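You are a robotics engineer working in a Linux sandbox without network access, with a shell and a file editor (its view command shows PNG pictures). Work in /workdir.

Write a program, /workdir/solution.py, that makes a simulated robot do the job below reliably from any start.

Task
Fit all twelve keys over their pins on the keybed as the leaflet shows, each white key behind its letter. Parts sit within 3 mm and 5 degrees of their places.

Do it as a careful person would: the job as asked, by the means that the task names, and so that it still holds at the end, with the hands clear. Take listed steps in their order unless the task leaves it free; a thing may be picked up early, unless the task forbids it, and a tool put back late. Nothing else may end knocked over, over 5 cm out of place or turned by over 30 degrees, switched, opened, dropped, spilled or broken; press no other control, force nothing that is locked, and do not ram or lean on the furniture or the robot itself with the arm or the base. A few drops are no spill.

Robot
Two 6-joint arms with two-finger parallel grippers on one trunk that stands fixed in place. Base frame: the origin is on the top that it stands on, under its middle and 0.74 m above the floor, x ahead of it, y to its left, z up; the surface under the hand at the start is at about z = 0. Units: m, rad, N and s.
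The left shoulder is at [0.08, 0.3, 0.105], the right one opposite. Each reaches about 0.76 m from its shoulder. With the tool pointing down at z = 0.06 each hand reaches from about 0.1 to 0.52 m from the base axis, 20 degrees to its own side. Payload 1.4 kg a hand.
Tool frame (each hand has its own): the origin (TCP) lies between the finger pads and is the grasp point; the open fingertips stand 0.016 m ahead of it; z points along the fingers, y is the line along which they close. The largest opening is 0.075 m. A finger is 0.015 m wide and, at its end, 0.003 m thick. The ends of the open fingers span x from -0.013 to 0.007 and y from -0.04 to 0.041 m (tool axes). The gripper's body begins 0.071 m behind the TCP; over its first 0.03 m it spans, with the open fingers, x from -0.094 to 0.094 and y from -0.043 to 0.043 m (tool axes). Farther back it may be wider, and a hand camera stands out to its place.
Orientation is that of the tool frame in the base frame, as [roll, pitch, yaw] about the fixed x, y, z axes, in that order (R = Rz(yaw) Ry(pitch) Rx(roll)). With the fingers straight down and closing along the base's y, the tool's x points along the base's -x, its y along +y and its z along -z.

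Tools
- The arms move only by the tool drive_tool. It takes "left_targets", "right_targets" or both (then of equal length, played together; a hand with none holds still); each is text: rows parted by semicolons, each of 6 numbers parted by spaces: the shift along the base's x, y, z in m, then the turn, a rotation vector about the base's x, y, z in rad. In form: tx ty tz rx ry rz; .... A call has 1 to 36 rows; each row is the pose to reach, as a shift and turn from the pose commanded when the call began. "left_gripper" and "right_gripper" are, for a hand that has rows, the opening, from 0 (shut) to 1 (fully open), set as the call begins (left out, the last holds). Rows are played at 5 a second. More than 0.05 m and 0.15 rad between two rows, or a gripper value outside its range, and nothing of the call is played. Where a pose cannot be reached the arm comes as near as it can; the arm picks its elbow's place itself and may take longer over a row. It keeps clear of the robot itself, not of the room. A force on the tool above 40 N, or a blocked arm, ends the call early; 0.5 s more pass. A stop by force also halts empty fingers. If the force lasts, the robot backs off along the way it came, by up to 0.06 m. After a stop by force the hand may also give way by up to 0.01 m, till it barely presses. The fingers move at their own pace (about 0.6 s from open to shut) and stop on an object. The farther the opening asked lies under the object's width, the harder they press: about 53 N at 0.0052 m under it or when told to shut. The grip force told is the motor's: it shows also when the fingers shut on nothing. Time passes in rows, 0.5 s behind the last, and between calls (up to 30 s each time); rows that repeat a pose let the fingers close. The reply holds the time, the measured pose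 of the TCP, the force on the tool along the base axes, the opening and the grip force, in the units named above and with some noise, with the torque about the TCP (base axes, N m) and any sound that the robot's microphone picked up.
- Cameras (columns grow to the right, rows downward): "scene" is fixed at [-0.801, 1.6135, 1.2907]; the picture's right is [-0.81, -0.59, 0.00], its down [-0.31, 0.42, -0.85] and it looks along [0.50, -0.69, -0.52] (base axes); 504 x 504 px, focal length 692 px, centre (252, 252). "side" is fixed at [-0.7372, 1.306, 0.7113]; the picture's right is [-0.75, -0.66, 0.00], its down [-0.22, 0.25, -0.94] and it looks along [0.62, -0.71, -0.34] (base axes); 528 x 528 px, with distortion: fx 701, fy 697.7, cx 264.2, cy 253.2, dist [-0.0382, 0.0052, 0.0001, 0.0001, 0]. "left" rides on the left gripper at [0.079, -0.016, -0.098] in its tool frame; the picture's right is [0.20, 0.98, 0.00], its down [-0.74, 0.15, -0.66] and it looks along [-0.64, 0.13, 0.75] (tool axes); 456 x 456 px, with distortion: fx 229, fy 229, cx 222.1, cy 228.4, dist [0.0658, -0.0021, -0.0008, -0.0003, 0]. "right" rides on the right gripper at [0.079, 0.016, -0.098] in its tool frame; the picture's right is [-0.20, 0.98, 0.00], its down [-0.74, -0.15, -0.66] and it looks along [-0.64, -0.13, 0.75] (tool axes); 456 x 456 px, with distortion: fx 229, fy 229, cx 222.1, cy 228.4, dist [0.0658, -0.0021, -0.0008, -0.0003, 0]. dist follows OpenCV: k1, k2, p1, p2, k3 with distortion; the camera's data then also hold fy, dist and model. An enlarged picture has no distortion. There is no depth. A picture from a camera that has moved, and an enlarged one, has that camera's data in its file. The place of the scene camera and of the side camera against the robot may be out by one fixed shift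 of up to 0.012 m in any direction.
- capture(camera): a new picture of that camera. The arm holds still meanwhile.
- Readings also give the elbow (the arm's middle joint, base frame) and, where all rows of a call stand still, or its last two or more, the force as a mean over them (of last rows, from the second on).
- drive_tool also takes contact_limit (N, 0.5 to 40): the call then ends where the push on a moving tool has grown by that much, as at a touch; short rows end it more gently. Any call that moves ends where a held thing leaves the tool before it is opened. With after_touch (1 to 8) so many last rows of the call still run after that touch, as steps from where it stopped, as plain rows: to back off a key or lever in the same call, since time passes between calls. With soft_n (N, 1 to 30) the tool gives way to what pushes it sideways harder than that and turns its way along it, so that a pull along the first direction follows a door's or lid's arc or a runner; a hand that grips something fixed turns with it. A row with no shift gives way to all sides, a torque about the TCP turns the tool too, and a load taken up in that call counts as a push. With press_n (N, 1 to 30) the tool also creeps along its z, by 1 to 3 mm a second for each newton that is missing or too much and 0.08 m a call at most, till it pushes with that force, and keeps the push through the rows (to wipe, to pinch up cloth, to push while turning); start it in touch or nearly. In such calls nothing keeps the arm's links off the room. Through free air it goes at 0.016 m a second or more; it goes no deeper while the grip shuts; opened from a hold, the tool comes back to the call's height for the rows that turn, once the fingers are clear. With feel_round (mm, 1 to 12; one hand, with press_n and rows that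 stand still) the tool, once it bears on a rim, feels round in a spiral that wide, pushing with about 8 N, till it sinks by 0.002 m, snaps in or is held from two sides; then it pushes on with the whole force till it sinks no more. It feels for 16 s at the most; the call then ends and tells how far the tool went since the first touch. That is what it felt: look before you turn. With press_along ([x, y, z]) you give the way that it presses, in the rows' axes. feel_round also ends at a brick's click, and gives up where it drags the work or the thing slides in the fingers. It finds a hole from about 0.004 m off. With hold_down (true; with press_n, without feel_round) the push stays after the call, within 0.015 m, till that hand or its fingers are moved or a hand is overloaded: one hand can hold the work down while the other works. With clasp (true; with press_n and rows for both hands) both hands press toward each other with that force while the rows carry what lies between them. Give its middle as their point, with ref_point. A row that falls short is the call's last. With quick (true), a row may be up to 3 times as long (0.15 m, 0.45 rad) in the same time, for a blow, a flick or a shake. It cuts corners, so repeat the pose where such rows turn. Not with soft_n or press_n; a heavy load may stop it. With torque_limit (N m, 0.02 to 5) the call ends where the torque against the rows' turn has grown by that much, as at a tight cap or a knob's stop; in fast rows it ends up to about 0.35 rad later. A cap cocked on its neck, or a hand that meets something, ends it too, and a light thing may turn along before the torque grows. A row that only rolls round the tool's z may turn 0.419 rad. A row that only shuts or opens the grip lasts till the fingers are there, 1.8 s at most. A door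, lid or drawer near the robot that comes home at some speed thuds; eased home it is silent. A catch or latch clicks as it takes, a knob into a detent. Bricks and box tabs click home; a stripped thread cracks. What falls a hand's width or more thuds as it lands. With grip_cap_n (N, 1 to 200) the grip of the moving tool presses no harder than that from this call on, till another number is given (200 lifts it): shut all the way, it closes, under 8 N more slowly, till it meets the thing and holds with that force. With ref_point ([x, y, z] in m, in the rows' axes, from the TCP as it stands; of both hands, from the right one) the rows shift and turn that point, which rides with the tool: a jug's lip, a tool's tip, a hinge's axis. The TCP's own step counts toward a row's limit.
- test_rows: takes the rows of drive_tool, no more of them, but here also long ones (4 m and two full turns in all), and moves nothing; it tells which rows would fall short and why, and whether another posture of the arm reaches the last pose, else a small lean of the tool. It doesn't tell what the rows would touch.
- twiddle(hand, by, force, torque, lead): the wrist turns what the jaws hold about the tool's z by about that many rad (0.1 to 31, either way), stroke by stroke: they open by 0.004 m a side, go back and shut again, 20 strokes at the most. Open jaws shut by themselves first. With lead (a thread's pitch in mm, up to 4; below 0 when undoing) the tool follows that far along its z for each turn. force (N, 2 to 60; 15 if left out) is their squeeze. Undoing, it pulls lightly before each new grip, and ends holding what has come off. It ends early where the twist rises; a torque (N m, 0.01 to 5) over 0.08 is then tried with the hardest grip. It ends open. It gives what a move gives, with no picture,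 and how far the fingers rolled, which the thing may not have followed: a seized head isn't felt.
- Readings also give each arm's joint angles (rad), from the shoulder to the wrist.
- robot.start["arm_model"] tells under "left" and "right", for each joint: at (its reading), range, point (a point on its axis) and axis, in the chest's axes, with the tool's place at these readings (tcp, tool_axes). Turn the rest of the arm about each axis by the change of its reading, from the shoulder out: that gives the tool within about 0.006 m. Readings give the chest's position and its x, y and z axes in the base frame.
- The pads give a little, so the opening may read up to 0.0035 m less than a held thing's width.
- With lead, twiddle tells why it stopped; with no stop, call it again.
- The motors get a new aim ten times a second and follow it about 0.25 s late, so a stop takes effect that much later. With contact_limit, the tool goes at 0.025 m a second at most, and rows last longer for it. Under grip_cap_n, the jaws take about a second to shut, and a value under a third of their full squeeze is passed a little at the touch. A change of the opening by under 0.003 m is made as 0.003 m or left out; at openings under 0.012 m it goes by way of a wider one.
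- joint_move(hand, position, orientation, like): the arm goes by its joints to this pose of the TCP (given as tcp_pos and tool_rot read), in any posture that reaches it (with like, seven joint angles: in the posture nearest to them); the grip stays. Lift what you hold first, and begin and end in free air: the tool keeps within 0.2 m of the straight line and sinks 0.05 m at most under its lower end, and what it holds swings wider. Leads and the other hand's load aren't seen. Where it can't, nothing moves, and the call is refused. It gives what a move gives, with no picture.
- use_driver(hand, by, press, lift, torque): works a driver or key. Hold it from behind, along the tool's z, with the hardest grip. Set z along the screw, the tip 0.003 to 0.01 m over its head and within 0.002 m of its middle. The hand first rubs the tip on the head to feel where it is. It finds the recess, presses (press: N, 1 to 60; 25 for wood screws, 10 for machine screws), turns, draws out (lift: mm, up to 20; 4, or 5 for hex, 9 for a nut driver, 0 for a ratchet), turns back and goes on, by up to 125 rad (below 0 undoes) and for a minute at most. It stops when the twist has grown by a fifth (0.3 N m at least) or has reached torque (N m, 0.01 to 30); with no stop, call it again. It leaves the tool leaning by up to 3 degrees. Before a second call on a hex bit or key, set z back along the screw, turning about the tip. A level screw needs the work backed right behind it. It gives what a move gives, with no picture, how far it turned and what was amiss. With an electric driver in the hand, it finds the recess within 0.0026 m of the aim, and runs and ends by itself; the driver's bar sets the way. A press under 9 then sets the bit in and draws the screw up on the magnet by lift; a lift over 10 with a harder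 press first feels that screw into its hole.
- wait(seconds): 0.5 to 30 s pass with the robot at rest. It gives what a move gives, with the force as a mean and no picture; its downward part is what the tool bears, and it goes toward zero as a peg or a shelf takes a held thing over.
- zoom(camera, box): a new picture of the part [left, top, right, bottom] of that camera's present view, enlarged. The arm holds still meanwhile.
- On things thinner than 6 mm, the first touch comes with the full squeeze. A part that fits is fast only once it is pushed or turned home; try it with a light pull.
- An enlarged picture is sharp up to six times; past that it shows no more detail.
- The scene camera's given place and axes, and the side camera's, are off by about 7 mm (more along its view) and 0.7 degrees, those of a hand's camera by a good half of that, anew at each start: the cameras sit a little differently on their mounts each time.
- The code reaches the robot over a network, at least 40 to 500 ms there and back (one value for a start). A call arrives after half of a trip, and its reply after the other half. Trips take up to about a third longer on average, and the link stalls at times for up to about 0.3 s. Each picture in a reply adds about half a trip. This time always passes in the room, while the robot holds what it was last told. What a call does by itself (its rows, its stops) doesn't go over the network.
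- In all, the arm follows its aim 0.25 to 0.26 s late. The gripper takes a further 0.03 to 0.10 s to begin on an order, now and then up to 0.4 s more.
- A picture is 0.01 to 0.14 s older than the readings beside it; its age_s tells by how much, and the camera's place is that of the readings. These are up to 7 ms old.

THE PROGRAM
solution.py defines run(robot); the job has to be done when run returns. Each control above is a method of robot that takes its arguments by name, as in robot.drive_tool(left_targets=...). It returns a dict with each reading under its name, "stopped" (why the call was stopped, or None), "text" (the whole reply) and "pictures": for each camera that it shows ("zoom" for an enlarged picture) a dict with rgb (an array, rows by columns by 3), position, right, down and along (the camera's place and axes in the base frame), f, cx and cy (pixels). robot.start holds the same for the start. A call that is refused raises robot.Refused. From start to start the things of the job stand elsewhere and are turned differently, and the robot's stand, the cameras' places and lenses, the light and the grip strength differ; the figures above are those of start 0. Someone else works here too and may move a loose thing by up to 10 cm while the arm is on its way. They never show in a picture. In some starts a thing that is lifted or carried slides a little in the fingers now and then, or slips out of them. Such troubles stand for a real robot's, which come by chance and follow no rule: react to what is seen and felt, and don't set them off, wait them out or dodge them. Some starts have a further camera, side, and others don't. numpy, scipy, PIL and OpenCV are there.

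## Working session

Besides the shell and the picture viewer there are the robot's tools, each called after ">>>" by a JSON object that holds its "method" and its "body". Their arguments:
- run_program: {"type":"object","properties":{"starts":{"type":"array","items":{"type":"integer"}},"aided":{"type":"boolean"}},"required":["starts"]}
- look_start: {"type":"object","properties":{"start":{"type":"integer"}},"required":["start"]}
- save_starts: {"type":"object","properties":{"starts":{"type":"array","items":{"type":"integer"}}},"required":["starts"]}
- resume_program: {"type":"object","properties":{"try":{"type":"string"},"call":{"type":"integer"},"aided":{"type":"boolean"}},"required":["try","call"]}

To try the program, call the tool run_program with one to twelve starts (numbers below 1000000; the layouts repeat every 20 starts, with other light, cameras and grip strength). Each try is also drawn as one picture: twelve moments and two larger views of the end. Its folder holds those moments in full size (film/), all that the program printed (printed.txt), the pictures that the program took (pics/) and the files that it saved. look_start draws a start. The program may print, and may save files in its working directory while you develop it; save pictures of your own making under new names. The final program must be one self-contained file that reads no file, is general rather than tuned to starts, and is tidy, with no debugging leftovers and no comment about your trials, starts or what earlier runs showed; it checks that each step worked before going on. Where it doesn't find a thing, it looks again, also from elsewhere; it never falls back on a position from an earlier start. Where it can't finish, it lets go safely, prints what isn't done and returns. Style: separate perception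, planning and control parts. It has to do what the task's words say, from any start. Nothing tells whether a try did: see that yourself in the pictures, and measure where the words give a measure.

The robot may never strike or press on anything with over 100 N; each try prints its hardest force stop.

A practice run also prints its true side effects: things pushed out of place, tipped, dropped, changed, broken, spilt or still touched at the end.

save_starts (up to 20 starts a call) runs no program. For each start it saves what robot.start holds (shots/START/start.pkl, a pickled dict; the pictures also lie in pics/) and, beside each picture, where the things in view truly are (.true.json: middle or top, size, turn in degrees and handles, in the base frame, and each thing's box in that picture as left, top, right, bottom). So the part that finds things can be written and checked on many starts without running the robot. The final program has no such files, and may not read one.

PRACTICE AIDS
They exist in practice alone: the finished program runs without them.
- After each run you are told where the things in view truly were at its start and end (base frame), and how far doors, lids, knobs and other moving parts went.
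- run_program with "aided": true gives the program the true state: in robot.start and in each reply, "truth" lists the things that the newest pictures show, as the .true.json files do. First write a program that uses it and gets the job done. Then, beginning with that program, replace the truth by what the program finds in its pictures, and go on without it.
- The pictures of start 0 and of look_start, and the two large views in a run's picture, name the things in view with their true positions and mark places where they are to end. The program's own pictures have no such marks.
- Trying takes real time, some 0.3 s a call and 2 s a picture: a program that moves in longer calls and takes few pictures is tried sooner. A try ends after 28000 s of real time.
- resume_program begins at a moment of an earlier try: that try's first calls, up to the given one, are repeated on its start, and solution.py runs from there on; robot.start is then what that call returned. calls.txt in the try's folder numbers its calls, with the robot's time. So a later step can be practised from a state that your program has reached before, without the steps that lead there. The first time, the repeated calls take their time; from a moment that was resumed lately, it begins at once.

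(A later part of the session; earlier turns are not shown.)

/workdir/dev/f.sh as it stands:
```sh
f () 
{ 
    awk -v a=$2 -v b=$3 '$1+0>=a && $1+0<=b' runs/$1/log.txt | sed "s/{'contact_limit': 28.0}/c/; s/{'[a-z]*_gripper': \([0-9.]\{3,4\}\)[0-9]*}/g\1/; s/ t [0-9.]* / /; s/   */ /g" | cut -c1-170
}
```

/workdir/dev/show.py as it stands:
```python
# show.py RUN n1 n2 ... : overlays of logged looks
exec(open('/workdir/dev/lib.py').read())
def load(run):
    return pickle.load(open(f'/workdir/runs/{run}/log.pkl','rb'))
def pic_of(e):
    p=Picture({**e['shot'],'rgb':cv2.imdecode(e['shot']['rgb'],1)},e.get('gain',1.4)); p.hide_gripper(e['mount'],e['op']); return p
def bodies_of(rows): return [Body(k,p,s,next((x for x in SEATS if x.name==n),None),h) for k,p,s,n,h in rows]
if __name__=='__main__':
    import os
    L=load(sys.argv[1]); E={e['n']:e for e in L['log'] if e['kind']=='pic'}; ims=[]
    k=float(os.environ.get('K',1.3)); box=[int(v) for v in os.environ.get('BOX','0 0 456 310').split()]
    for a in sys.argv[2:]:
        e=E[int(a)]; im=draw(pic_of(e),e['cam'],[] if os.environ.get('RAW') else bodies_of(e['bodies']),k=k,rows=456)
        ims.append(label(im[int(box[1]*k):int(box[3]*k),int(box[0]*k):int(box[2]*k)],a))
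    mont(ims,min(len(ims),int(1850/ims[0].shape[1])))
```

>>> {"method": "run_program", "body": {"starts": [11,12,13,14,15,16,20,6]}}

```text
start 11: the program ran to its end; ended at 715 s after 337 calls; force stops 0; side effects: none; picture: runs/014_start11/film.png
truly, at the start (base frame, m): white piano key middle [0.385, 0.318, 0.022], turned -180.0 degrees; white piano key middle [0.33, -0.178, 0.022], turned 0.0 degrees; white piano key middle [0.22, 0.318, 0.022], turned -180.0 degrees; white piano key middle [0.44, -0.178, 0.022], turned 0.0 degrees; white piano key middle [0.495, 0.318, 0.022], turned -180.0 degrees; white piano key middle [0.33, 0.318, 0.022], turned -180.0 degrees; white piano key middle [0.275, -0.178, 0.022], turned 0.0 degrees; black piano key middle [0.275, 0.293, 0.028], turned -180.0 degrees; black piano key middle [0.44, 0.293, 0.028], turned -180.0 degrees; black piano key middle [0.22, -0.153, 0.028], turned 0.0 degrees; black piano key middle [0.385, -0.153, 0.028], turned 0.0 degrees; black piano key middle [0.495, -0.153, 0.028], turned 0.0 degrees; keybed frame middle [0.382, 0.07, 0.03], turned -90.0 degrees; keybed kit board middle [0.345, 0.07, 0.006], turned -90.0 degrees; keybed leaflet middle [0.63, 0.07, 0.133], turned -90.0 degrees; address label middle [0.32, -0.66, 0.075], turned -90.0 degrees
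truly, at the end (base frame, m): white piano key middle [0.388, 0.14, 0.044], turned -90.0 degrees; white piano key middle [0.388, 0.117, 0.044], turned -90.0 degrees; white piano key middle [0.388, 0.093, 0.044], turned -90.0 degrees; white piano key middle [0.387, 0.07, 0.044], turned -90.0 degrees; white piano key middle [0.388, 0.047, 0.044], turned -90.0 degrees; white piano key middle [0.387, 0.023, 0.044], turned -90.0 degrees; white piano key middle [0.388, -0.001, 0.044], turned -90.0 degrees; black piano key middle [0.412, 0.131, 0.05], turned -90.0 degrees; black piano key middle [0.412, 0.103, 0.05], turned -90.0 degrees; black piano key middle [0.412, 0.035, 0.05], turned -90.0 degrees; black piano key middle [0.412, 0.062, 0.05], turned -90.0 degrees; black piano key middle [0.412, 0.008, 0.05], turned -90.0 degrees; keybed frame middle [0.382, 0.07, 0.03], turned -90.0 degrees; keybed kit board middle [0.345, 0.07, 0.006], turned -90.0 degrees; address label middle [0.32, -0.66, 0.075], turned -90.0 degrees; label feeder middle [0.346, -0.66, 0.038], turned -90.0 degrees
calls 337

start 12: the program ran to its end; ended at 610 s after 346 calls; force stops 0; side effects: none; picture: runs/014_start12/film.png
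truly, at the start (base frame, m): white piano key middle [0.385, 0.318, 0.022], turned -180.0 degrees; white piano key middle [0.33, -0.178, 0.022], turned 0.0 degrees; white piano key middle [0.22, 0.318, 0.022], turned -180.0 degrees; white piano key middle [0.44, -0.178, 0.022], turned 0.0 degrees; white piano key middle [0.495, 0.318, 0.022], turned -180.0 degrees; white piano key middle [0.33, 0.318, 0.022], turned -180.0 degrees; white piano key middle [0.275, -0.178, 0.022], turned 0.0 degrees; black piano key middle [0.275, 0.293, 0.028], turned -180.0 degrees; black piano key middle [0.44, 0.293, 0.028], turned -180.0 degrees; black piano key middle [0.22, -0.153, 0.028], turned 0.0 degrees; black piano key middle [0.385, -0.153, 0.028], turned 0.0 degrees; black piano key middle [0.495, -0.153, 0.028], turned 0.0 degrees; keybed frame middle [0.382, 0.07, 0.03], turned -90.0 degrees; keybed kit board middle [0.345, 0.07, 0.006], turned -90.0 degrees; keybed leaflet middle [0.63, 0.07, 0.133], turned -90.0 degrees; address label middle [0.32, -0.66, 0.075], turned -90.0 degrees
truly, at the end (base frame, m): white piano key middle [0.387, 0.141, 0.044], turned -90.0 degrees; white piano key middle [0.388, 0.117, 0.044], turned -90.0 degrees; white piano key middle [0.388, 0.093, 0.044], turned -90.0 degrees; white piano key middle [0.387, 0.07, 0.044], turned -90.0 degrees; white piano key middle [0.388, 0.047, 0.044], turned -90.0 degrees; white piano key middle [0.388, 0.023, 0.044], turned -90.0 degrees; white piano key middle [0.388, 0.0, 0.044], turned -90.0 degrees; black piano key middle [0.412, 0.131, 0.05], turned -90.0 degrees; black piano key middle [0.412, 0.103, 0.05], turned -90.0 degrees; black piano key middle [0.412, 0.035, 0.05], turned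 -90.0 degrees; black piano key middle [0.412, 0.062, 0.05], turned -90.0 degrees; black piano key middle [0.412, 0.008, 0.05], turned -90.0 degrees; keybed frame middle [0.382, 0.07, 0.03], turned -90.0 degrees; keybed kit board middle [0.345, 0.07, 0.006], turned -90.0 degrees; address label middle [0.32, -0.66, 0.075], turned -90.0 degrees; label feeder middle [0.346, -0.66, 0.038], turned -90.0 degrees
calls 346

start 13: the program ran to its end; ended at 252 s after 136 calls; force stops 0; side effects: none; picture: runs/014_start13/film.png
truly, at the start (base frame, m): white piano key middle [0.385, 0.318, 0.022], turned -180.0 degrees; white piano key middle [0.33, -0.178, 0.022], turned 0.0 degrees; white piano key middle [0.22, 0.318, 0.022], turned -180.0 degrees; white piano key middle [0.44, -0.178, 0.022], turned 0.0 degrees; white piano key middle [0.495, 0.318, 0.022], turned -180.0 degrees; white piano key middle [0.33, 0.318, 0.022], turned -180.0 degrees; white piano key middle [0.275, -0.178, 0.022], turned 0.0 degrees; black piano key middle [0.275, 0.293, 0.028], turned -180.0 degrees; black piano key middle [0.44, 0.293, 0.028], turned -180.0 degrees; black piano key middle [0.22, -0.153, 0.028], turned 0.0 degrees; black piano key middle [0.385, -0.153, 0.028], turned 0.0 degrees; black piano key middle [0.495, -0.153, 0.028], turned 0.0 degrees; keybed frame middle [0.382, 0.07, 0.03], turned -90.0 degrees; keybed kit board middle [0.345, 0.07, 0.006], turned -90.0 degrees; keybed leaflet middle [0.63, 0.07, 0.133], turned -90.0 degrees; address label middle [0.32, -0.66, 0.075], turned -90.0 degrees
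truly, at the end (base frame, m): white piano key middle [0.388, 0.14, 0.044], turned -90.0 degrees; white piano key middle [0.387, 0.117, 0.044], turned -90.0 degrees; white piano key middle [0.22, 0.317, 0.022], turned -180.0 degrees; white piano key middle [0.44, -0.178, 0.022], turned 0.0 degrees; white piano key middle [0.495, 0.317, 0.022], turned -180.0 degrees; white piano key middle [0.33, 0.317, 0.022], turned -180.0 degrees; white piano key middle [0.275, -0.178, 0.022], turned 0.0 degrees; black piano key middle [0.275, 0.293, 0.028], turned -180.0 degrees; black piano key middle [0.44, 0.293, 0.028], turned -180.0 degrees; black piano key middle [0.22, -0.153, 0.028], turned 0.0 degrees; black piano key middle [0.385, -0.153, 0.028], turned 0.0 degrees; black piano key middle [0.495, -0.153, 0.028], turned 0.0 degrees; keybed kit board middle [0.345, 0.07, 0.006], turned -90.0 degrees; keybed frame middle [0.382, 0.07, 0.03], turned -90.0 degrees; keybed leaflet middle [0.63, 0.07, 0.133], turned -90.0 degrees; address label middle [0.32, -0.66, 0.075], turned -90.0 degrees
[75] gripped D (-4.9 -0.2 1.2 -4.9 0.7 1.3)
[136] CRASH RuntimeError("key E isn't to be found")
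calls 136

start 14: the program ran to its end; ended at 269 s after 134 calls; force stops 0; side effects: none; picture: runs/014_start14/film.png
truly, at the start (base frame, m): white piano key middle [0.385, 0.318, 0.022], turned -180.0 degrees; white piano key middle [0.33, -0.178, 0.022], turned 0.0 degrees; white piano key middle [0.22, 0.318, 0.022], turned -180.0 degrees; white piano key middle [0.44, -0.178, 0.022], turned 0.0 degrees; white piano key middle [0.495, 0.318, 0.022], turned -180.0 degrees; white piano key middle [0.33, 0.318, 0.022], turned -180.0 degrees; white piano key middle [0.275, -0.178, 0.022], turned 0.0 degrees; black piano key middle [0.275, 0.293, 0.028], turned -180.0 degrees; black piano key middle [0.44, 0.293, 0.028], turned -180.0 degrees; black piano key middle [0.22, -0.153, 0.028], turned 0.0 degrees; black piano key middle [0.385, -0.153, 0.028], turned 0.0 degrees; black piano key middle [0.495, -0.153, 0.028], turned 0.0 degrees; keybed frame middle [0.382, 0.07, 0.03], turned -90.0 degrees; keybed kit board middle [0.345, 0.07, 0.006], turned -90.0 degrees; keybed leaflet middle [0.63, 0.07, 0.133], turned -90.0 degrees; address label middle [0.32, -0.66, 0.075], turned -90.0 degrees
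truly, at the end (base frame, m): white piano key middle [0.388, 0.141, 0.044], turned -90.0 degrees; white piano key middle [0.388, 0.117, 0.044], turned -90.0 degrees; white piano key middle [0.22, 0.318, 0.022], turned 180.0 degrees; white piano key middle [0.44, -0.178, 0.022], turned 0.0 degrees; white piano key middle [0.495, 0.317, 0.022], turned -180.0 degrees; white piano key middle [0.33, 0.318, 0.022], turned -180.0 degrees; white piano key middle [0.275, -0.177, 0.022], turned 0.0 degrees; black piano key middle [0.275, 0.293, 0.028], turned 180.0 degrees; black piano key middle [0.44, 0.293, 0.028], turned 180.0 degrees; black piano key middle [0.22, -0.153, 0.028], turned 0.0 degrees; black piano key middle [0.385, -0.153, 0.028], turned 0.0 degrees; black piano key middle [0.495, -0.153, 0.028], turned 0.0 degrees; keybed kit board middle [0.345, 0.07, 0.006], turned -90.0 degrees; keybed frame middle [0.382, 0.07, 0.03], turned -90.0 degrees; address label middle [0.32, -0.66, 0.075], turned -90.0 degrees; label feeder middle [0.346, -0.66, 0.038], turned -90.0 degrees
[134] CRASH RuntimeError("key E isn't to be found")
calls 134

start 15: the program ran to its end; ended at 280 s after 142 calls; force stops 0; side effects: none; picture: runs/014_start15/film.png
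truly, at the start (base frame, m): white piano key middle [0.385, 0.318, 0.022], turned -180.0 degrees; white piano key middle [0.33, -0.178, 0.022], turned 0.0 degrees; white piano key middle [0.22, 0.318, 0.022], turned -180.0 degrees; white piano key middle [0.44, -0.178, 0.022], turned 0.0 degrees; white piano key middle [0.495, 0.318, 0.022], turned -180.0 degrees; white piano key middle [0.33, 0.318, 0.022], turned -180.0 degrees; white piano key middle [0.275, -0.178, 0.022], turned 0.0 degrees; black piano key middle [0.275, 0.293, 0.028], turned -180.0 degrees; black piano key middle [0.44, 0.293, 0.028], turned -180.0 degrees; black piano key middle [0.22, -0.153, 0.028], turned 0.0 degrees; black piano key middle [0.385, -0.153, 0.028], turned 0.0 degrees; black piano key middle [0.495, -0.153, 0.028], turned 0.0 degrees; keybed frame middle [0.382, 0.07, 0.03], turned -90.0 degrees; keybed kit board middle [0.345, 0.07, 0.006], turned -90.0 degrees; keybed leaflet middle [0.63, 0.07, 0.133], turned -90.0 degrees; address label middle [0.32, -0.66, 0.075], turned -90.0 degrees
truly, at the end (base frame, m): white piano key middle [0.387, 0.14, 0.044], turned -90.0 degrees; white piano key middle [0.388, 0.117, 0.044], turned -90.0 degrees; white piano key middle [0.388, 0.093, 0.044], turned -90.0 degrees; white piano key middle [0.387, 0.07, 0.044], turned -90.0 degrees; white piano key middle [0.492, 0.318, 0.022], turned 180.0 degrees; white piano key middle [0.33, 0.317, 0.022], turned 180.0 degrees; white piano key middle [0.275, -0.178, 0.022], turned 0.0 degrees; black piano key middle [0.275, 0.293, 0.028], turned 180.0 degrees; black piano key middle [0.44, 0.293, 0.028], turned 180.0 degrees; black piano key middle [0.22, -0.153, 0.028], turned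 0.0 degrees; black piano key middle [0.385, -0.153, 0.028], turned 0.0 degrees; black piano key middle [0.495, -0.153, 0.028], turned 0.0 degrees; keybed frame middle [0.382, 0.07, 0.03], turned -90.0 degrees; keybed kit board middle [0.345, 0.07, 0.006], turned -90.0 degrees; address label middle [0.32, -0.66, 0.075], turned -90.0 degrees; label feeder middle [0.346, -0.66, 0.038], turned -90.0 degrees
[42] Key D: the key isn't where it was.
[138] Key G: the key has slipped from the fingers.
[142] CRASH RuntimeError('dropped')
calls 142

start 16: the program ran to its end; ended at 748 s after 340 calls; force stops 0; side effects: none; picture: runs/014_start16/film.png
truly, at the start (base frame, m): white piano key middle [0.385, 0.318, 0.022], turned -180.0 degrees; white piano key middle [0.33, -0.178, 0.022], turned 0.0 degrees; white piano key middle [0.22, 0.318, 0.022], turned -180.0 degrees; white piano key middle [0.44, -0.178, 0.022], turned 0.0 degrees; white piano key middle [0.495, 0.318, 0.022], turned -180.0 degrees; white piano key middle [0.33, 0.318, 0.022], turned -180.0 degrees; white piano key middle [0.275, -0.178, 0.022], turned 0.0 degrees; black piano key middle [0.275, 0.293, 0.028], turned -180.0 degrees; black piano key middle [0.44, 0.293, 0.028], turned -180.0 degrees; black piano key middle [0.22, -0.153, 0.028], turned 0.0 degrees; black piano key middle [0.385, -0.153, 0.028], turned 0.0 degrees; black piano key middle [0.495, -0.153, 0.028], turned 0.0 degrees; keybed frame middle [0.382, 0.07, 0.03], turned -90.0 degrees; keybed kit board middle [0.345, 0.07, 0.006], turned -90.0 degrees; keybed leaflet middle [0.63, 0.07, 0.133], turned -90.0 degrees; address label middle [0.32, -0.66, 0.075], turned -90.0 degrees
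truly, at the end (base frame, m): white piano key middle [0.388, 0.141, 0.044], turned -90.0 degrees; white piano key middle [0.388, 0.117, 0.044], turned -90.0 degrees; white piano key middle [0.387, 0.093, 0.044], turned -90.0 degrees; white piano key middle [0.387, 0.07, 0.044], turned -90.0 degrees; white piano key middle [0.388, 0.046, 0.044], turned -90.0 degrees; white piano key middle [0.387, 0.023, 0.044], turned -90.0 degrees; white piano key middle [0.387, 0.0, 0.044], turned -90.0 degrees; black piano key middle [0.412, 0.131, 0.05], turned -90.0 degrees; black piano key middle [0.412, 0.103, 0.05], turned -90.0 degrees; black piano key middle [0.412, 0.035, 0.05], turned -90.0 degrees; black piano key middle [0.412, 0.062, 0.05], turned -90.0 degrees; black piano key middle [0.412, 0.008, 0.05], turned -90.0 degrees; keybed kit board middle [0.345, 0.07, 0.006], turned -90.0 degrees; keybed frame middle [0.382, 0.07, 0.03], turned -90.0 degrees; address label middle [0.32, -0.66, 0.075], turned -90.0 degrees; label feeder middle [0.346, -0.66, 0.038], turned -90.0 degrees
[281] slid black (-0.3 -0.0 -1.1 -0.3 0.2 -1.8)
calls 340

start 20: the program ran to its end; ended at 147 s after 69 calls; force stops 0; side effects: none; picture: runs/014_start20/film.png
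truly, at the start (base frame, m): white piano key middle [0.385, 0.368, 0.022], turned -180.0 degrees; white piano key middle [0.33, -0.128, 0.022], turned 0.0 degrees; white piano key middle [0.22, 0.368, 0.022], turned -180.0 degrees; white piano key middle [0.44, -0.128, 0.022], turned 0.0 degrees; white piano key middle [0.495, 0.368, 0.022], turned -180.0 degrees; white piano key middle [0.33, 0.368, 0.022], turned -180.0 degrees; white piano key middle [0.275, -0.128, 0.022], turned 0.0 degrees; black piano key middle [0.275, 0.343, 0.028], turned -180.0 degrees; black piano key middle [0.44, 0.343, 0.028], turned -180.0 degrees; black piano key middle [0.22, -0.103, 0.028], turned 0.0 degrees; black piano key middle [0.385, -0.103, 0.028], turned 0.0 degrees; black piano key middle [0.495, -0.103, 0.028], turned 0.0 degrees; keybed frame middle [0.382, 0.12, 0.03], turned -90.0 degrees; keybed kit board middle [0.345, 0.12, 0.006], turned -90.0 degrees; keybed leaflet middle [0.636, 0.131, 0.133], turned -89.0 degrees
truly, at the end (base frame, m): white piano key middle [0.385, 0.368, 0.022], turned -180.0 degrees; white piano key middle [0.33, -0.128, 0.022], turned 0.0 degrees; white piano key middle [0.22, 0.368, 0.022], turned -180.0 degrees; white piano key middle [0.44, -0.128, 0.022], turned 0.0 degrees; white piano key middle [0.495, 0.368, 0.022], turned -180.0 degrees; white piano key middle [0.33, 0.368, 0.022], turned -180.0 degrees; white piano key middle [0.275, -0.128, 0.022], turned 0.0 degrees; black piano key middle [0.275, 0.343, 0.028], turned -180.0 degrees; black piano key middle [0.44, 0.343, 0.028], turned -180.0 degrees; black piano key middle [0.22, -0.103, 0.028], turned 0.0 degrees; black piano key middle [0.385, -0.103, 0.028],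 turned 0.0 degrees; black piano key middle [0.495, -0.103, 0.028], turned 0.0 degrees; keybed kit board middle [0.345, 0.12, 0.006], turned -90.0 degrees; keybed frame middle [0.382, 0.12, 0.03], turned -90.0 degrees; address label middle [0.32, -0.61, 0.075], turned -90.0 degrees; label feeder middle [0.346, -0.61, 0.038], turned -90.0 degrees
[69] CRASH RuntimeError("key C isn't to be found")
calls 69

start 6: the program ran to its end; ended at 145 s after 81 calls; force stops 0; side effects: none; picture: runs/014_start6/film.png
truly, at the start (base frame, m): white piano key middle [0.385, 0.318, 0.022], turned -180.0 degrees; white piano key middle [0.33, -0.178, 0.022], turned 0.0 degrees; white piano key middle [0.22, 0.318, 0.022], turned -180.0 degrees; white piano key middle [0.44, -0.178, 0.022], turned 0.0 degrees; white piano key middle [0.495, 0.318, 0.022], turned -180.0 degrees; white piano key middle [0.33, 0.318, 0.022], turned -180.0 degrees; white piano key middle [0.275, -0.178, 0.022], turned 0.0 degrees; black piano key middle [0.275, 0.293, 0.028], turned -180.0 degrees; black piano key middle [0.44, 0.293, 0.028], turned -180.0 degrees; black piano key middle [0.22, -0.153, 0.028], turned 0.0 degrees; black piano key middle [0.385, -0.153, 0.028], turned 0.0 degrees; black piano key middle [0.495, -0.153, 0.028], turned 0.0 degrees; keybed frame middle [0.382, 0.07, 0.03], turned -90.0 degrees; keybed kit board middle [0.345, 0.07, 0.006], turned -90.0 degrees; keybed leaflet middle [0.63, 0.07, 0.133], turned -90.0 degrees; address label middle [0.32, -0.66, 0.075], turned -90.0 degrees
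truly, at the end (base frame, m): white piano key middle [0.388, 0.14, 0.044], turned -90.0 degrees; white piano key middle [0.274, -0.057, 0.022], turned -106.0 degrees; white piano key middle [0.22, 0.318, 0.022], turned 180.0 degrees; white piano key middle [0.44, -0.177, 0.022], turned 0.0 degrees; white piano key middle [0.495, 0.318, 0.022], turned 180.0 degrees; white piano key middle [0.33, 0.318, 0.022], turned 180.0 degrees; white piano key middle [0.275, -0.177, 0.022], turned 0.0 degrees; black piano key middle [0.275, 0.293, 0.028], turned 180.0 degrees; black piano key middle [0.44, 0.293, 0.028], turned 180.0 degrees; black piano key middle [0.22, -0.153, 0.028], turned 0.0 degrees; black piano key middle [0.385, -0.153, 0.028], turned 0.0 degrees; black piano key middle [0.495, -0.153, 0.028], turned 0.0 degrees; keybed frame middle [0.382, 0.07, 0.03], turned -90.0 degrees; keybed kit board middle [0.345, 0.07, 0.006], turned -90.0 degrees; address label middle [0.32, -0.66, 0.075], turned -90.0 degrees; label feeder middle [0.346, -0.66, 0.038], turned -90.0 degrees
[76] Key D: the key has slipped from the fingers.
[81] CRASH RuntimeError('dropped')
calls 81
```

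```bash
cd /workdir && source dev/f.sh; f 014_start13 0 30 | grep -v drive; echo; f 014_start20 0 30| grep -v drive; echo; f 014_start15 28 60; f 014_start15 124 142; echo; f 014_start6 55 81
```

```text
 0 VIEW left (320, 70) 0.3
 3 look l 7.1s (1.5 -4.4 1.1 2.1 0.2 -0.5) ke:528/1.00 +bl:102/0.99 
 3 VIEW left [242.92180183 296.24150546 0. ]
 5 look l 4.5s (-29.1 -9.3 -0.0 -0.5 -0.7 -0.0) ke:259/0.98 +bl:136/0.99 +A:186/0.99 +C:147/0.99 
 5 VIEW left [342.18444529 308.36287557 0. ]
 7 look l 2.2s (1.4 1.1 -0.3 0.1 0.1 -0.3) ke:126/0.99 A:210/0.98 C:207/0.99 +bl:125/0.96 +G:173/0.99 
 7 VIEW left [441.44708875 320.48424569 0. ]
 9 look l 4.9s (0.5 0.6 -0.2 0.1 0.2 -0.0) ke:46/0.98 C:29/0.92 bl:99/0.97 G:212/0.99 
 9 VIEW right [331.54941717 71.38709308] -0.3
 12 look r 2.8s (15.3 -25.8 1.4 -4.2 1.2 7.7) ke:501/0.97 bl:22/0.92 A:137/0.99 C:208/0.99 bl:81/0.96 G:39/0.97 
 12 VIEW right [ 301.1043784 -180.21918315 0. ]
 14 look r 2.8s (22.2 0.4 1.2 -0.0 0.1 0.2) ke:252/0.97 bl:93/0.99 +D:217/0.99 +B:209/0.96 +bl:70/0.96 +F:144/0.99 
 14 VIEW right [ 400.36702186 -168.09781303 0. ]
 16 look r 2.1s (-0.3 2.3 0.3 0.0 0.0 0.0) ke:195/0.99 bl:113/0.95 D:211/0.99 F:200/0.99 +bl:74/0.98 
 16 VIEW right [ 499.62966532 -155.97644291 0. ]
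 18 look r 1.9s (0.3 0.6 0.5 0.1 0.0 -0.1) ke:73/0.99 F:218/0.95 bl:123/0.99 
 18 FILL C
 19 PICK left C(354 319 10) (69 5 29)
 21 look l 1.8s (0.5 0.8 0.3 -0.1 -0.3 -0.1) ke:67/0.91 C:183/0.99 
 23 look l 1.2s (1.1 -0.4 0.4 -0.1 0.3 0.0) A:179/0.60 C:182/0.99 
 25 look l 1.2s (0.9 -0.4 0.3 0.0 0.1 -0.0) A:174/0.63 C:182/0.97 
 27 look l 1.4s (1.0 -0.2 0.2 -0.0 0.1 -0.0) A:173/0.63 C:182/0.92 
 30 look l 1.4s (0.9 0.6 -0.1 0.2 -0.3 -0.1) ke:60/0.82 *C:83/0.98 hand (-73.5 -5.4 -18.5 0.1 8.0 0.1)
 30 INSERT left C
 File "solution.py", line 1415, in run
 try: _run(Spy(robot))
 ~~~~^^^^^^^^^^^^
 File "solution.py", line 1349, in run
 Job(robot).run()
 ~~~~~~~~~~~~~~^^
 File "solution.py", line 1343, in run
 self.fill(seat)
 ~~~~~~~~~^^^^^^
 File "solution.py", line 1411, in fill
 snapshot(s); return _fill(s, *a)
 ~~~~~^^^^^^^
 File "solution.py", line 1402, in g
 P(name.upper(), *[x.side if isinstance(x, Arm) else x.name if isinstance(x, Seat) else x.kind + _f(x.centre, 0) if isinstance(x, Body) else _f(x[:3, 3], 0) if isinstance
 ~^^^^^^^^^^^^
 File "solution.py", line 1329, in fill
 key = self.find(seat)
 File "solution.py", line 1210, in find
 raise RuntimeError(f"key {seat.name} isn't to be found")
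RuntimeError: key E isn't to be found


 0 VIEW left (320, 70) 0.3
 3 look l 3.7s (-0.0 0.5 0.2 -0.0 -0.0 -0.1) 
 3 VIEW left (320, 0) 0.3
 5 look l 1.6s (-0.1 0.1 0.2 -0.0 -0.0 -0.0) 
 5 VIEW left (320, 150) 0.3
 7 look l 2.7s (-5.7 -2.3 -2.4 1.0 -2.1 -0.0) ke:549/0.99 +bl:96/0.90 
 7 VIEW left [266.15574104 359.61367307 0. ]
 9 look l 4.2s (-3.4 -0.6 0.4 -0.6 -0.2 -0.0) ke:141/0.99 bl:69/0.98 +A:193/0.99 +bl:117/0.99 +E:202/0.96 +bl:87/0.93 
 9 VIEW left [366.13129252 361.82480526 0. ]
 11 look l 4.7s (1.2 1.0 -0.1 0.2 0.2 0.2) ke:92/0.98 bl:102/0.99 A:210/0.99 bl:29/0.79 bl:134/0.60 
 11 VIEW left [466.106844 364.03593745 0. ]
 13 look l 1.8s (-0.4 1.3 -0.5 -0.1 0.2 -0.1) ke:25/0.96 bl:108/0.99 bl:25/0.74 +G:205/0.99 
 13 VIEW right [331.78547936 122.11233388] -0.3
 16 look r 3.6s (-10.1 7.1 -4.4 2.3 -2.0 0.5) ke:475/1.00 bl:123/0.99 A:218/0.97 bl:73/0.98 bl:118/0.70 G:225/0.98 
 16 VIEW right [ 276.76917555 -120.26897405 0. ]
 18 look r 5.1s (2.0 1.3 3.7 0.4 0.2 0.0) ke:292/0.95 +B:224/0.99 +D:204/0.99 +bl:105/0.99 
 18 VIEW right [ 376.74472704 -118.05784186 0. ]
 20 look r 2.4s (-0.3 0.6 0.9 0.4 -0.2 0.0) ke:232/1.00 B:38/0.96 D:215/0.98 +F:195/0.99 +bl:113/0.99 
 20 VIEW right [ 476.72027852 -115.84670967 0. ]
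 22 look r 2.4s (0.3 1.6 1.0 0.1 0.2 -0.0) ke:103/0.98 F:196/0.97 +bl:122/0.97 GONE ['black'] 
 22 FILL C
 22 VIEW left [366.13129252 361.82480526 0. ] 0.0
 25 look l 2.4s (-0.0 -1.1 0.9 -0.1 -0.1 -0.2) ke:96/0.98 bl:113/0.99 A:210/0.98 bl:31/0.81 bl:131/0.53 G:155/0.99 
 25 VIEW left [266.15574104 359.61367307 0. ] 0.0
 27 look l 1.6s (-0.9 0.2 -0.1 -0.1 -0.2 -0.1) ke:136/0.99 bl:71/0.98 A:195/0.99 bl:103/0.99 E:197/0.97 bl:88/0.89 G:99/0.98 
 27 VIEW left [466.106844 364.03593745 0. ] 0.0
 29 look l 2.1s (1.0 1.1 -0.3 0.2 0.2 0.1) bl:107/0.99 G:204/0.99 
 29 VIEW right [ 376.74472704 -118.05784186 0. ] 0.0
 File "solution.py", line 1415, in run
 try: _run(Spy(robot))
 ~~~~^^^^^^^^^^^^
 File "solution.py", line 1349, in run
 Job(robot).run()
 ~~~~~~~~~~~~~~^^
 File "solution.py", line 1343, in run
 self.fill(seat)
 ~~~~~~~~~^^^^^^
 File "solution.py", line 1411, in fill
 snapshot(s); return _fill(s, *a)
 ~~~~~^^^^^^^
 File "solution.py", line 1402, in g
 P(name.upper(), *[x.side if isinstance(x, Arm) else x.name if isinstance(x, Seat) else x.kind + _f(x.centre, 0) if isinstance(x, Body) else _f(x[:3, 3], 0) if isinstance
 ~^^^^^^^^^^^^
 File "solution.py", line 1329, in fill
 key = self.find(seat)
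 File "solution.py", line 1210, in find
 raise RuntimeError(f"key {seat.name} isn't to be found")
RuntimeError: key C isn't to be found


 28 look l 1.6s (-0.2 0.9 -0.3 0.2 -0.2 0.1) ke:57/0.89 *C:109/0.99 hand (-71.5 -5.2 -18.1 0.2 8.0 0.2)
 28 INSERT left C
 29 drive l 2 (-1.2 -0.1 1.2 0.1 0.4 -0.0) F (-0 0 -1) op 11.5 
 30 drive l 27 (-12.1 -187.3 5.0 -0.2 1.5 89.9) F (4 -2 1) op 11.5 
 31 look l 2.2s (0.4 -1.3 -1.3 0.2 0.1 -0.0) ke:224/0.98 *C:110/0.99 hand (-71.6 -4.9 -18.1 0.2 8.0 0.1)
 31 at (0.2 -0.7 24.3) (0.2 -0.2 23.7)
 31 ALIGN left (305 136 22) 23.0 (306 135 46)
 31 ALIGN left (305 136 22) 13.7 (306 135 46)
 32 drive l 5 (-0.0 0.7 -9.6 -0.3 -0.0 -0.2) c F (0 -0 0) op 11.5 
 33 look l 1.6s (-0.1 -0.1 -0.2 -0.1 -0.1 -0.1) ke:220/0.98 *C:110/0.99 hand (-71.6 -4.9 -18.1 0.2 8.0 0.1)
 33 at (-0.8 -0.5 15.7) (-0.8 -0.4 15.3)
 34 drive l 7 (0.5 0.1 -14.2 -0.1 -0.0 0.0) c F (-1 1 1) op 11.5 
 35 look l 1.7s (0.0 -0.5 0.0 0.0 0.0 -0.1) ke:205/0.96 *C:110/0.99 hand (-71.6 -4.9 -18.2 0.1 8.0 0.1)
 35 at (-0.6 0.3 4.3) (-0.6 0.3 4.5)
 35 RELEASE left 18.0
 36 drive l 4 (0.0 0.0 0.0 0.0 0.0 0.0) g0.24 F (1 -1 2) op 18.5 
 37 drive l 3 (0.1 0.0 15.8 -0.0 -0.1 0.0) F (-0 -0 -1) op 18.5 
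 37 CHECK left C(388 137 32)
 38 look l 1.2s (0.6 0.0 -0.2 -0.0 0.0 -0.0) ke:366/0.98 C:149/0.98 
 38 holes off (-0.40 0.64 -0.35) (-0.39 0.44 -0.27)
 38 FILL D
 39 drive l 2 (0.1 0.2 2.0 0.1 0.3 -0.0) F (1 -0 -1) op 18.5 
 40 drive l 12 (-62.0 188.6 56.8 -0.0 7.2 -0.1) F (1 0 0) op 18.5 
 40 PICK right D(331 -182 10) (69 0 26)
 41 drive r 21 (23.0 131.0 -66.7 7.3 -4.5 90.2) g0.42 F (2 0 1) op 32.0 
 42 look r 2.9s (0.1 -1.1 0.5 -0.2 -0.3 -0.0) GONE ['D'] 
 42 PRINT Key D: the key isn't where it was.
 42 RECOVER
 42 VIEW right [ 331.14188365 -182.46105869 9.80532927] 0.0
 43 drive r 16 (0.1 15.8 50.9 -2.0 -0.7 -66.8) g0.0 F (-2 -1 -1) op 0.0 
 44 look r 3.1s (0.2 0.1 -0.5 0.4 -0.1 0.1) ke:268/0.98 bl:116/0.97 B:169/0.99 F:178/0.99 bl:44/0.98 +D:207/0.97 
 44 PICK right D(359 -242 10) (69 0 26)
 45 drive r 18 (27.2 -73.2 -50.6 2.2 0.9 66.5) g0.42 F (5 1 2) op 32.0 
 46 look r 1.6s (-0.1 0.3 0.3 0.0 -0.0 -0.2) D:211/0.99 
 47 drive r 8 (-1.9 -0.1 -33.0 0.1 0.0 0.3) c F (-1 1 1) op 32.0 
 48 look r 1.3s (-0.4 0.5 -0.3 -0.0 -0.0 -0.1) D:212/0.98 
 49 drive r 2 (-0.7 1.0 -0.6 0.1 0.1 0.2) c F (0 -1 0) op 32.0 
 50 look r 1.2s (-0.4 0.5 0.3 0.0 -0.1 -0.0) D:210/0.99 
 51 drive r 4 (0.0 0.0 0.0 0.0 0.0 0.0) g0.0 F (-1 -0 -0) op 11.5 
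 52 drive r 7 (0.1 -0.4 42.4 0.1 0.1 -0.1) F (-0 -1 -2) op 11.5 
 53 look r 1.4s (-0.5 0.3 0.4 0.1 -0.4 0.0) *D:113/0.99 hand (-71.8 0.0 -14.5 -0.2 8.4 0.1)
 53 LAY_DOWN right (193 -43 0)
 54 drive r 2 (-0.6 0.4 0.5 -0.1 0.2 0.1) F (-2 -1 -2) op 11.5 
 55 drive r 32 (-93.9 191.8 2.4 -0.4 -4.4 -105.2) F (2 1 1) op 11.5 
 56 look r 1.7s (-0.3 -0.2 -1.5 0.1 -0.0 -0.4) ke:260/0.99 *D:108/0.99 hand (-71.8 -0.1 -14.5 -0.2 8.4 0.1)
 57 drive r 13 (0.3 0.9 -45.3 0.1 -0.1 0.3) c F (1 -0 0) op 11.5 
 57 RELEASE right 26
 58 drive r 4 (0.0 0.0 0.0 0.0 0.0 0.0) g0.34 F (-1 0 -0) op 26.5 
 59 drive r 6 (0.0 -0.1 36.6 0.0 -0.1 -0.1) F (0 -1 -1) op 26.5 
 60 look r 1.6s (-0.4 -0.4 0.1 0.0 0.0 0.1) ke:196/0.98 D:212/0.99 
 124 look r 1.6s (-1.7 0.9 0.6 0.0 0.0 0.1) ke:625/0.97 *F:118/0.99 hand (-72.4 -5.1 -7.4 0.1 20.2 0.1)
 124 at (-0.8 0.2 21.8) (-0.8 -0.2 21.2)
 124 ALIGN right (306 65 22) 13.7 (305 66 44)
 125 drive r 4 (-0.3 0.2 -9.0 0.1 -0.1 0.1) c F (2 4 0) op 11.0 
 126 look r 1.6s (0.1 -0.1 -0.0 0.0 0.1 -0.1) ke:610/0.97 *F:113/0.98 hand (-72.4 -5.2 -7.5 0.1 20.2 0.1)
 126 at (-0.9 0.3 12.4) (-0.9 -0.2 11.7)
 127 drive r 6 (0.5 -0.3 -10.2 0.1 -0.1 0.1) c F (2 3 2) op 11.0 
 128 look r 1.7s (-0.5 0.3 0.2 0.0 0.0 0.0) ke:630/0.95 *F:113/0.96 hand (-72.4 -5.2 -7.5 0.1 20.2 0.1)
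 128 at (-0.5 0.0 5.5) (-0.5 0.1 6.0)
 128 RELEASE right 18.0
 129 drive r 4 (0.0 0.0 0.0 0.0 0.0 0.0) g0.24 F (1 -0 -0) op 18.0 
 130 drive r 3 (0.0 -0.1 10.3 0.0 -0.1 -0.0) F (-7 -10 -4) op 18.0 
 130 CHECK right F(388 66 32)
 131 look r 1.4s (0.2 -0.1 0.5 0.1 -0.0 -0.1) ke:728/0.98 F:116/0.98 
 131 holes off (-0.12 -0.29 -0.53) (-0.15 0.29 -0.36)
 131 FILL G
 132 drive r 22 (-65.8 -395.6 53.6 0.1 22.2 -0.6) F (-1 1 -2) op 18.0 
 132 PICK left G(495 316 10) (71 2 26)
 133 drive l 21 (185.1 -1.6 -65.7 -1.0 -3.2 -90.0) g0.42 F (-3 0 -1) op 32.5 
 134 look l 1.1s (-0.4 -0.1 1.4 -0.0 0.6 -0.1) G:211/0.99 
 135 drive l 8 (-1.8 -1.8 -34.7 0.2 -0.5 0.0) c F (1 -0 0) op 32.5 
 136 look l 1.3s (-0.8 -0.0 -0.4 0.1 -0.0 0.0) G:187/0.99 
 137 drive l 4 (0.0 0.0 0.0 0.0 0.0 0.0) g0.0 F (1 1 -0) op 11.5 
 138 drive l 7 (0.3 0.3 41.9 -0.1 0.0 0.0) F (2 0 -0) op 0.0 stopped in row 7 (left hand): the held thing left the tool; the commanded pose is now the measured one 
 138 PRINT Key G: the key has slipped from the fingers.
 138 RECOVER
 139 look l 1.3s (-0.7 0.7 0.3 0.0 -0.0 0.0) ke:40/0.75 A:23/0.96 bl:108/0.97 
 139 VIEW left [492.89174454 327.23214681 65.23760174]
 140 drive l 22 (-0.4 0.6 44.9 -9.4 -8.2 93.0) g0.0 F (3 -0 1) op 0.0 
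 141 look l 2.5s (0.8 0.5 -0.1 -0.3 0.5 -0.1) bl:54/0.82 +G:204/0.99 
 142 drive l 11 (-182.9 2.4 16.2 -0.3 13.3 -3.5) F (3 0 2) op 0.0 
 142 Traceback (most recent call last):
 142 PRINT CRASH RuntimeError('dropped')

 55 drive r 8 (0.8 0.2 -32.2 -0.0 -0.1 -0.1) c F (0 0 2) op 31.9 
 56 look r 1.2s (0.3 0.3 0.0 -0.0 0.0 0.1) D:199/0.96 
 57 drive r 4 (0.0 0.0 0.0 0.0 0.0 0.0) g0.0 F (1 1 1) op 11.4 
 58 drive r 7 (-0.6 -0.2 42.2 0.0 -0.1 0.0) F (0 1 -2) op 11.4 
 59 look r 1.7s (0.6 -0.3 -0.3 0.0 -0.1 -0.1) *D:111/0.73 hand (-72.7 0.7 -16.3 -0.2 8.1 -0.3)
 59 LAY_DOWN right (194 -51 0)
 60 drive r 2 (-1.2 -1.1 1.7 -0.2 0.4 0.0) F (-0 -1 -1) op 11.4 
 61 drive r 29 (-66.9 143.8 4.5 8.2 5.2 -104.5) F (1 0 0) op 11.4 
 62 look r 1.5s (0.2 0.3 -1.2 0.2 -0.3 0.0) ke:273/0.98 *D:109/0.99 hand (-72.7 0.5 -16.4 -0.2 8.1 -0.3)
 63 drive r 13 (-0.6 -0.4 -46.5 -0.1 0.3 -0.0) c F (-1 -2 -1) op 11.4 
 63 RELEASE right 26
 64 drive r 4 (0.0 0.0 0.0 0.0 0.0 0.0) g0.34 F (-1 -2 1) op 26.2 
 65 drive r 6 (-0.3 -0.2 35.6 0.0 -0.0 0.0) F (1 -0 -1) op 26.2 
 66 look r 1.4s (-0.7 0.4 -1.0 -0.1 -0.1 0.2) ke:207/0.98 D:214/0.96 
 67 drive r 2 (-0.7 -0.7 2.0 -0.4 0.2 0.1) F (-1 -1 -0) op 26.2 
 68 drive r 16 (41.0 -282.7 59.3 -3.4 6.2 12.1) F (-1 1 -2) op 26.2 
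 68 PICK left D(275 -68 10) (69 0 26)
 69 drive l 22 (-66.0 -397.1 -61.8 -1.5 -6.6 -12.3) g0.42 F (-1 3 -1) op 32.3 
 70 look l 1.4s (1.6 -1.3 -1.4 0.3 0.1 0.0) ke:301/0.98 D:216/0.99 
 71 drive l 8 (-1.9 0.3 -34.9 -0.0 -0.2 0.2) c F (-0 3 -2) op 32.3 
 72 look l 1.1s (-0.5 0.0 -0.3 0.1 -0.0 -0.1) ke:157/0.83 D:202/0.98 
 73 drive l 2 (-0.2 -0.1 -1.2 -0.0 -0.1 0.1) c F (1 1 1) op 32.3 
 74 look l 1.1s (-0.1 -0.2 -0.1 -0.0 -0.0 0.0) ke:153/0.83 D:201/0.98 
 75 drive l 4 (0.0 0.0 0.0 0.0 0.0 0.0) g0.0 F (1 1 2) op 11.4 
 76 drive l 7 (-0.5 -0.2 45.8 0.1 -0.1 -0.1) F (0 -0 0) op 0.0 stopped in row 5 (left hand): the held thing left the tool; the commanded pose is now the measured one 
 76 PRINT Key D: the key has slipped from the fingers.
 76 RECOVER
 77 look l 1.9s (-0.7 -0.9 -0.3 -0.0 -0.1 0.1) ke:292/0.88 bl:25/0.83 C:60/0.90 B:143/0.99 bl:58/0.98 
 77 VIEW left [260.86013297 -63.97320896 55.06077858]
 78 drive l 2 (-0.3 -0.1 6.9 -0.1 -0.1 0.0) F (0 1 -0) op 0.0 
 79 drive l 12 (-1.1 0.8 48.5 -0.0 0.4 -48.8) g0.0 F (4 -8 3) op 0.0 
 80 look l 2.4s (0.9 0.4 0.2 0.3 0.2 0.3) ke:275/0.98 bl:41/0.98 bl:73/0.77 B:223/0.98 bl:146/0.84 F:92/0.98 +D:235/0.95 
 81 drive l 21 (69.8 394.0 13.9 3.4 4.9 60.6) F (0 -2 -0) op 0.0 
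 81 Traceback (most recent call last):
 81 PRINT CRASH RuntimeError('dropped')
```

```bash
cd /workdir && K=1.35 python dev/show.py 014_start20 7 9 11 13 25 27 && cp pics/m.png pics/m1.png && K=1.35 python dev/show.py 014_start13 3 5 7 && source dev/f.sh; f 014_start13 88 136 | grep -v drive | cut -c1-150 | head -50
```

```text
 88 CHECK left D(381 119 32)
 89 look l 1.3s (-0.2 -0.3 -0.0 0.0 -0.0 -0.1) ke:517/0.98 D:173/0.99 
 89 holes off (-0.57 0.39 -0.07) (-0.57 0.32 0.14)
 89 FILL E
 89 VIEW left [342.18444529 308.36287557 0. ] 0.0
 92 look l 1.8s (0.4 -0.1 1.0 -0.4 -0.0 -0.3) ke:201/0.99 A:210/0.99 C:49/0.97 bl:125/0.98 G:172/0.99 
 92 VIEW left [242.92180183 296.24150546 0. ] 0.0
 94 look l 2.9s (-1.6 0.8 -0.5 -0.1 -0.2 0.2) ke:452/0.99 bl:129/0.92 A:210/0.99 C:121/0.98 bl:28/0.97 G:44/0.96 D:104/0.97 
 94 VIEW left [441.44708875 320.48424569 0. ] 0.0
 96 look l 1.9s (2.2 0.0 1.3 0.0 0.5 -0.2) ke:49/0.98 bl:102/0.95 G:212/0.99 
 96 VIEW right [ 400.36702186 -168.09781303 0. ] 0.0
 99 look r 1.6s (2.0 0.6 0.6 -0.1 0.1 -0.1) ke:181/0.99 bl:112/0.99 F:202/0.99 bl:79/0.89 
 99 VIEW right [ 301.1043784 -180.21918315 0. ] 0.0
 101 look r 1.6s (-0.7 -1.2 -0.5 0.2 -0.1 -0.0) ke:279/1.00 bl:73/0.99 B:214/0.99 bl:104/0.99 F:113/0.99 
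 101 VIEW right [ 499.62966532 -155.97644291 0. ] 0.0
 103 look r 2.0s (-0.2 0.8 -0.7 0.1 0.1 0.0) ke:70/0.99 F:218/0.95 bl:120/0.99 
 103 VIEW left [354.30581541 209.10023211 0. ] 0.0
 106 look l 2.0s (-0.3 1.3 0.5 0.1 -0.1 0.1) ke:605/0.97 A:139/0.97 C:137/0.96 bl:124/0.99 G:254/0.98 D:145/0.87 bl:27/0.97 
 106 VIEW left [255.04317195 196.978862 0. ] 0.0
 108 look l 3.3s (-0.3 -0.9 -0.3 0.1 -0.1 -0.2) ke:396/0.98 bl:23/0.94 bl:98/0.90 A:161/0.99 C:32/0.96 bl:137/0.99 G:227/0.98 D:31/0.96 
 108 VIEW left [453.56845887 221.22160223 0. ] 0.0
 110 look l 2.2s (1.2 1.2 0.8 -0.2 0.1 -0.1) ke:351/0.98 C:66/0.92 bl:101/0.99 G:193/0.99 D:90/0.98 
 110 VIEW right [388.24565174 -68.83516957 0. ] 0.0
 113 look r 2.4s (0.2 -0.7 -0.8 -0.1 -0.4 -0.3) ke:586/1.00 bl:104/0.96 C:86/0.95 bl:27/0.91 D:157/0.98 F:171/0.99 bl:130/0.95 
 113 VIEW right [288.98300828 -80.95653969 0. ] 0.0
 115 look r 2.2s (0.0 -0.1 0.0 -0.2 0.0 0.0) ke:372/0.99 bl:131/0.99 bl:21/0.94 D:68/0.98 B:136/0.99 bl:39/0.82 F:191/0.99 bl:137/0.99 
 115 VIEW right [487.5082952 -56.71379945 0. ] 0.0
 117 look r 2.2s (-1.4 -1.6 -2.9 0.0 0.2 0.3) ke:238/0.99 D:22/0.95 F:115/0.99 bl:119/0.99 
 117 VIEW left [330.06307518 407.62551903 0. ] 0.0
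 120 look l 1.6s (-0.6 -0.2 0.3 -0.1 -0.0 -0.0) A:107/0.99 bl:104/0.99 G:222/0.99 
 120 VIEW left [230.80043172 395.50414892 0. ] 0.0
 122 look l 1.5s (-0.1 -0.1 -0.5 0.2 0.2 -0.0) bl:60/0.84 A:169/0.99 bl:93/0.99 G:182/0.99 
 122 VIEW left [429.32571864 419.74688915 0. ] 0.0
 124 look l 1.5s (-0.1 0.6 0.7 -0.1 0.1 -0.0) bl:41/0.95 G:170/0.99 
 124 VIEW right [ 412.48839197 -267.36045649 0. ] 0.0
 127 look r 1.5s (0.7 0.7 1.1 0.1 -0.1 -0.2) bl:103/0.96 F:208/0.99 bl:131/0.99 
 127 VIEW right [ 313.22574851 -279.48182661 0. ] 0.0
 129 look r 1.8s (-0.1 0.3 -0.8 0.0 -0.1 0.0) ke:43/0.96 bl:130/0.97 B:198/0.99 bl:48/0.98 F:176/0.98 bl:55/0.98 
 129 VIEW right [ 511.75103543 -255.23908637 0. ] 0.0
 131 look r 1.7s (0.2 -0.2 0.4 -0.0 0.2 -0.0) F:172/0.94 bl:120/0.95 
 131 VIEW left [371.27573358 70.13253127 0. ] 0.0
 134 look l 2.4s (0.8 0.6 -0.3 0.3 -0.3 0.2) ke:581/0.99 bl:95/0.97 C:137/0.95 D:91/0.98 F:202/0.99 bl:75/0.98 
 134 VIEW left [272.01309012 58.01116115 0. ] 0.0
 136 look l 2.0s (-0.4 -1.4 -0.0 0.3 -0.0 -0.1) ke:746/0.96 C:151/0.99 D:139/0.88 B:189/0.99 bl:184/0.99 
 136 Traceback (most recent call last):
 136 PRINT CRASH RuntimeError("key E isn't to be found")
```

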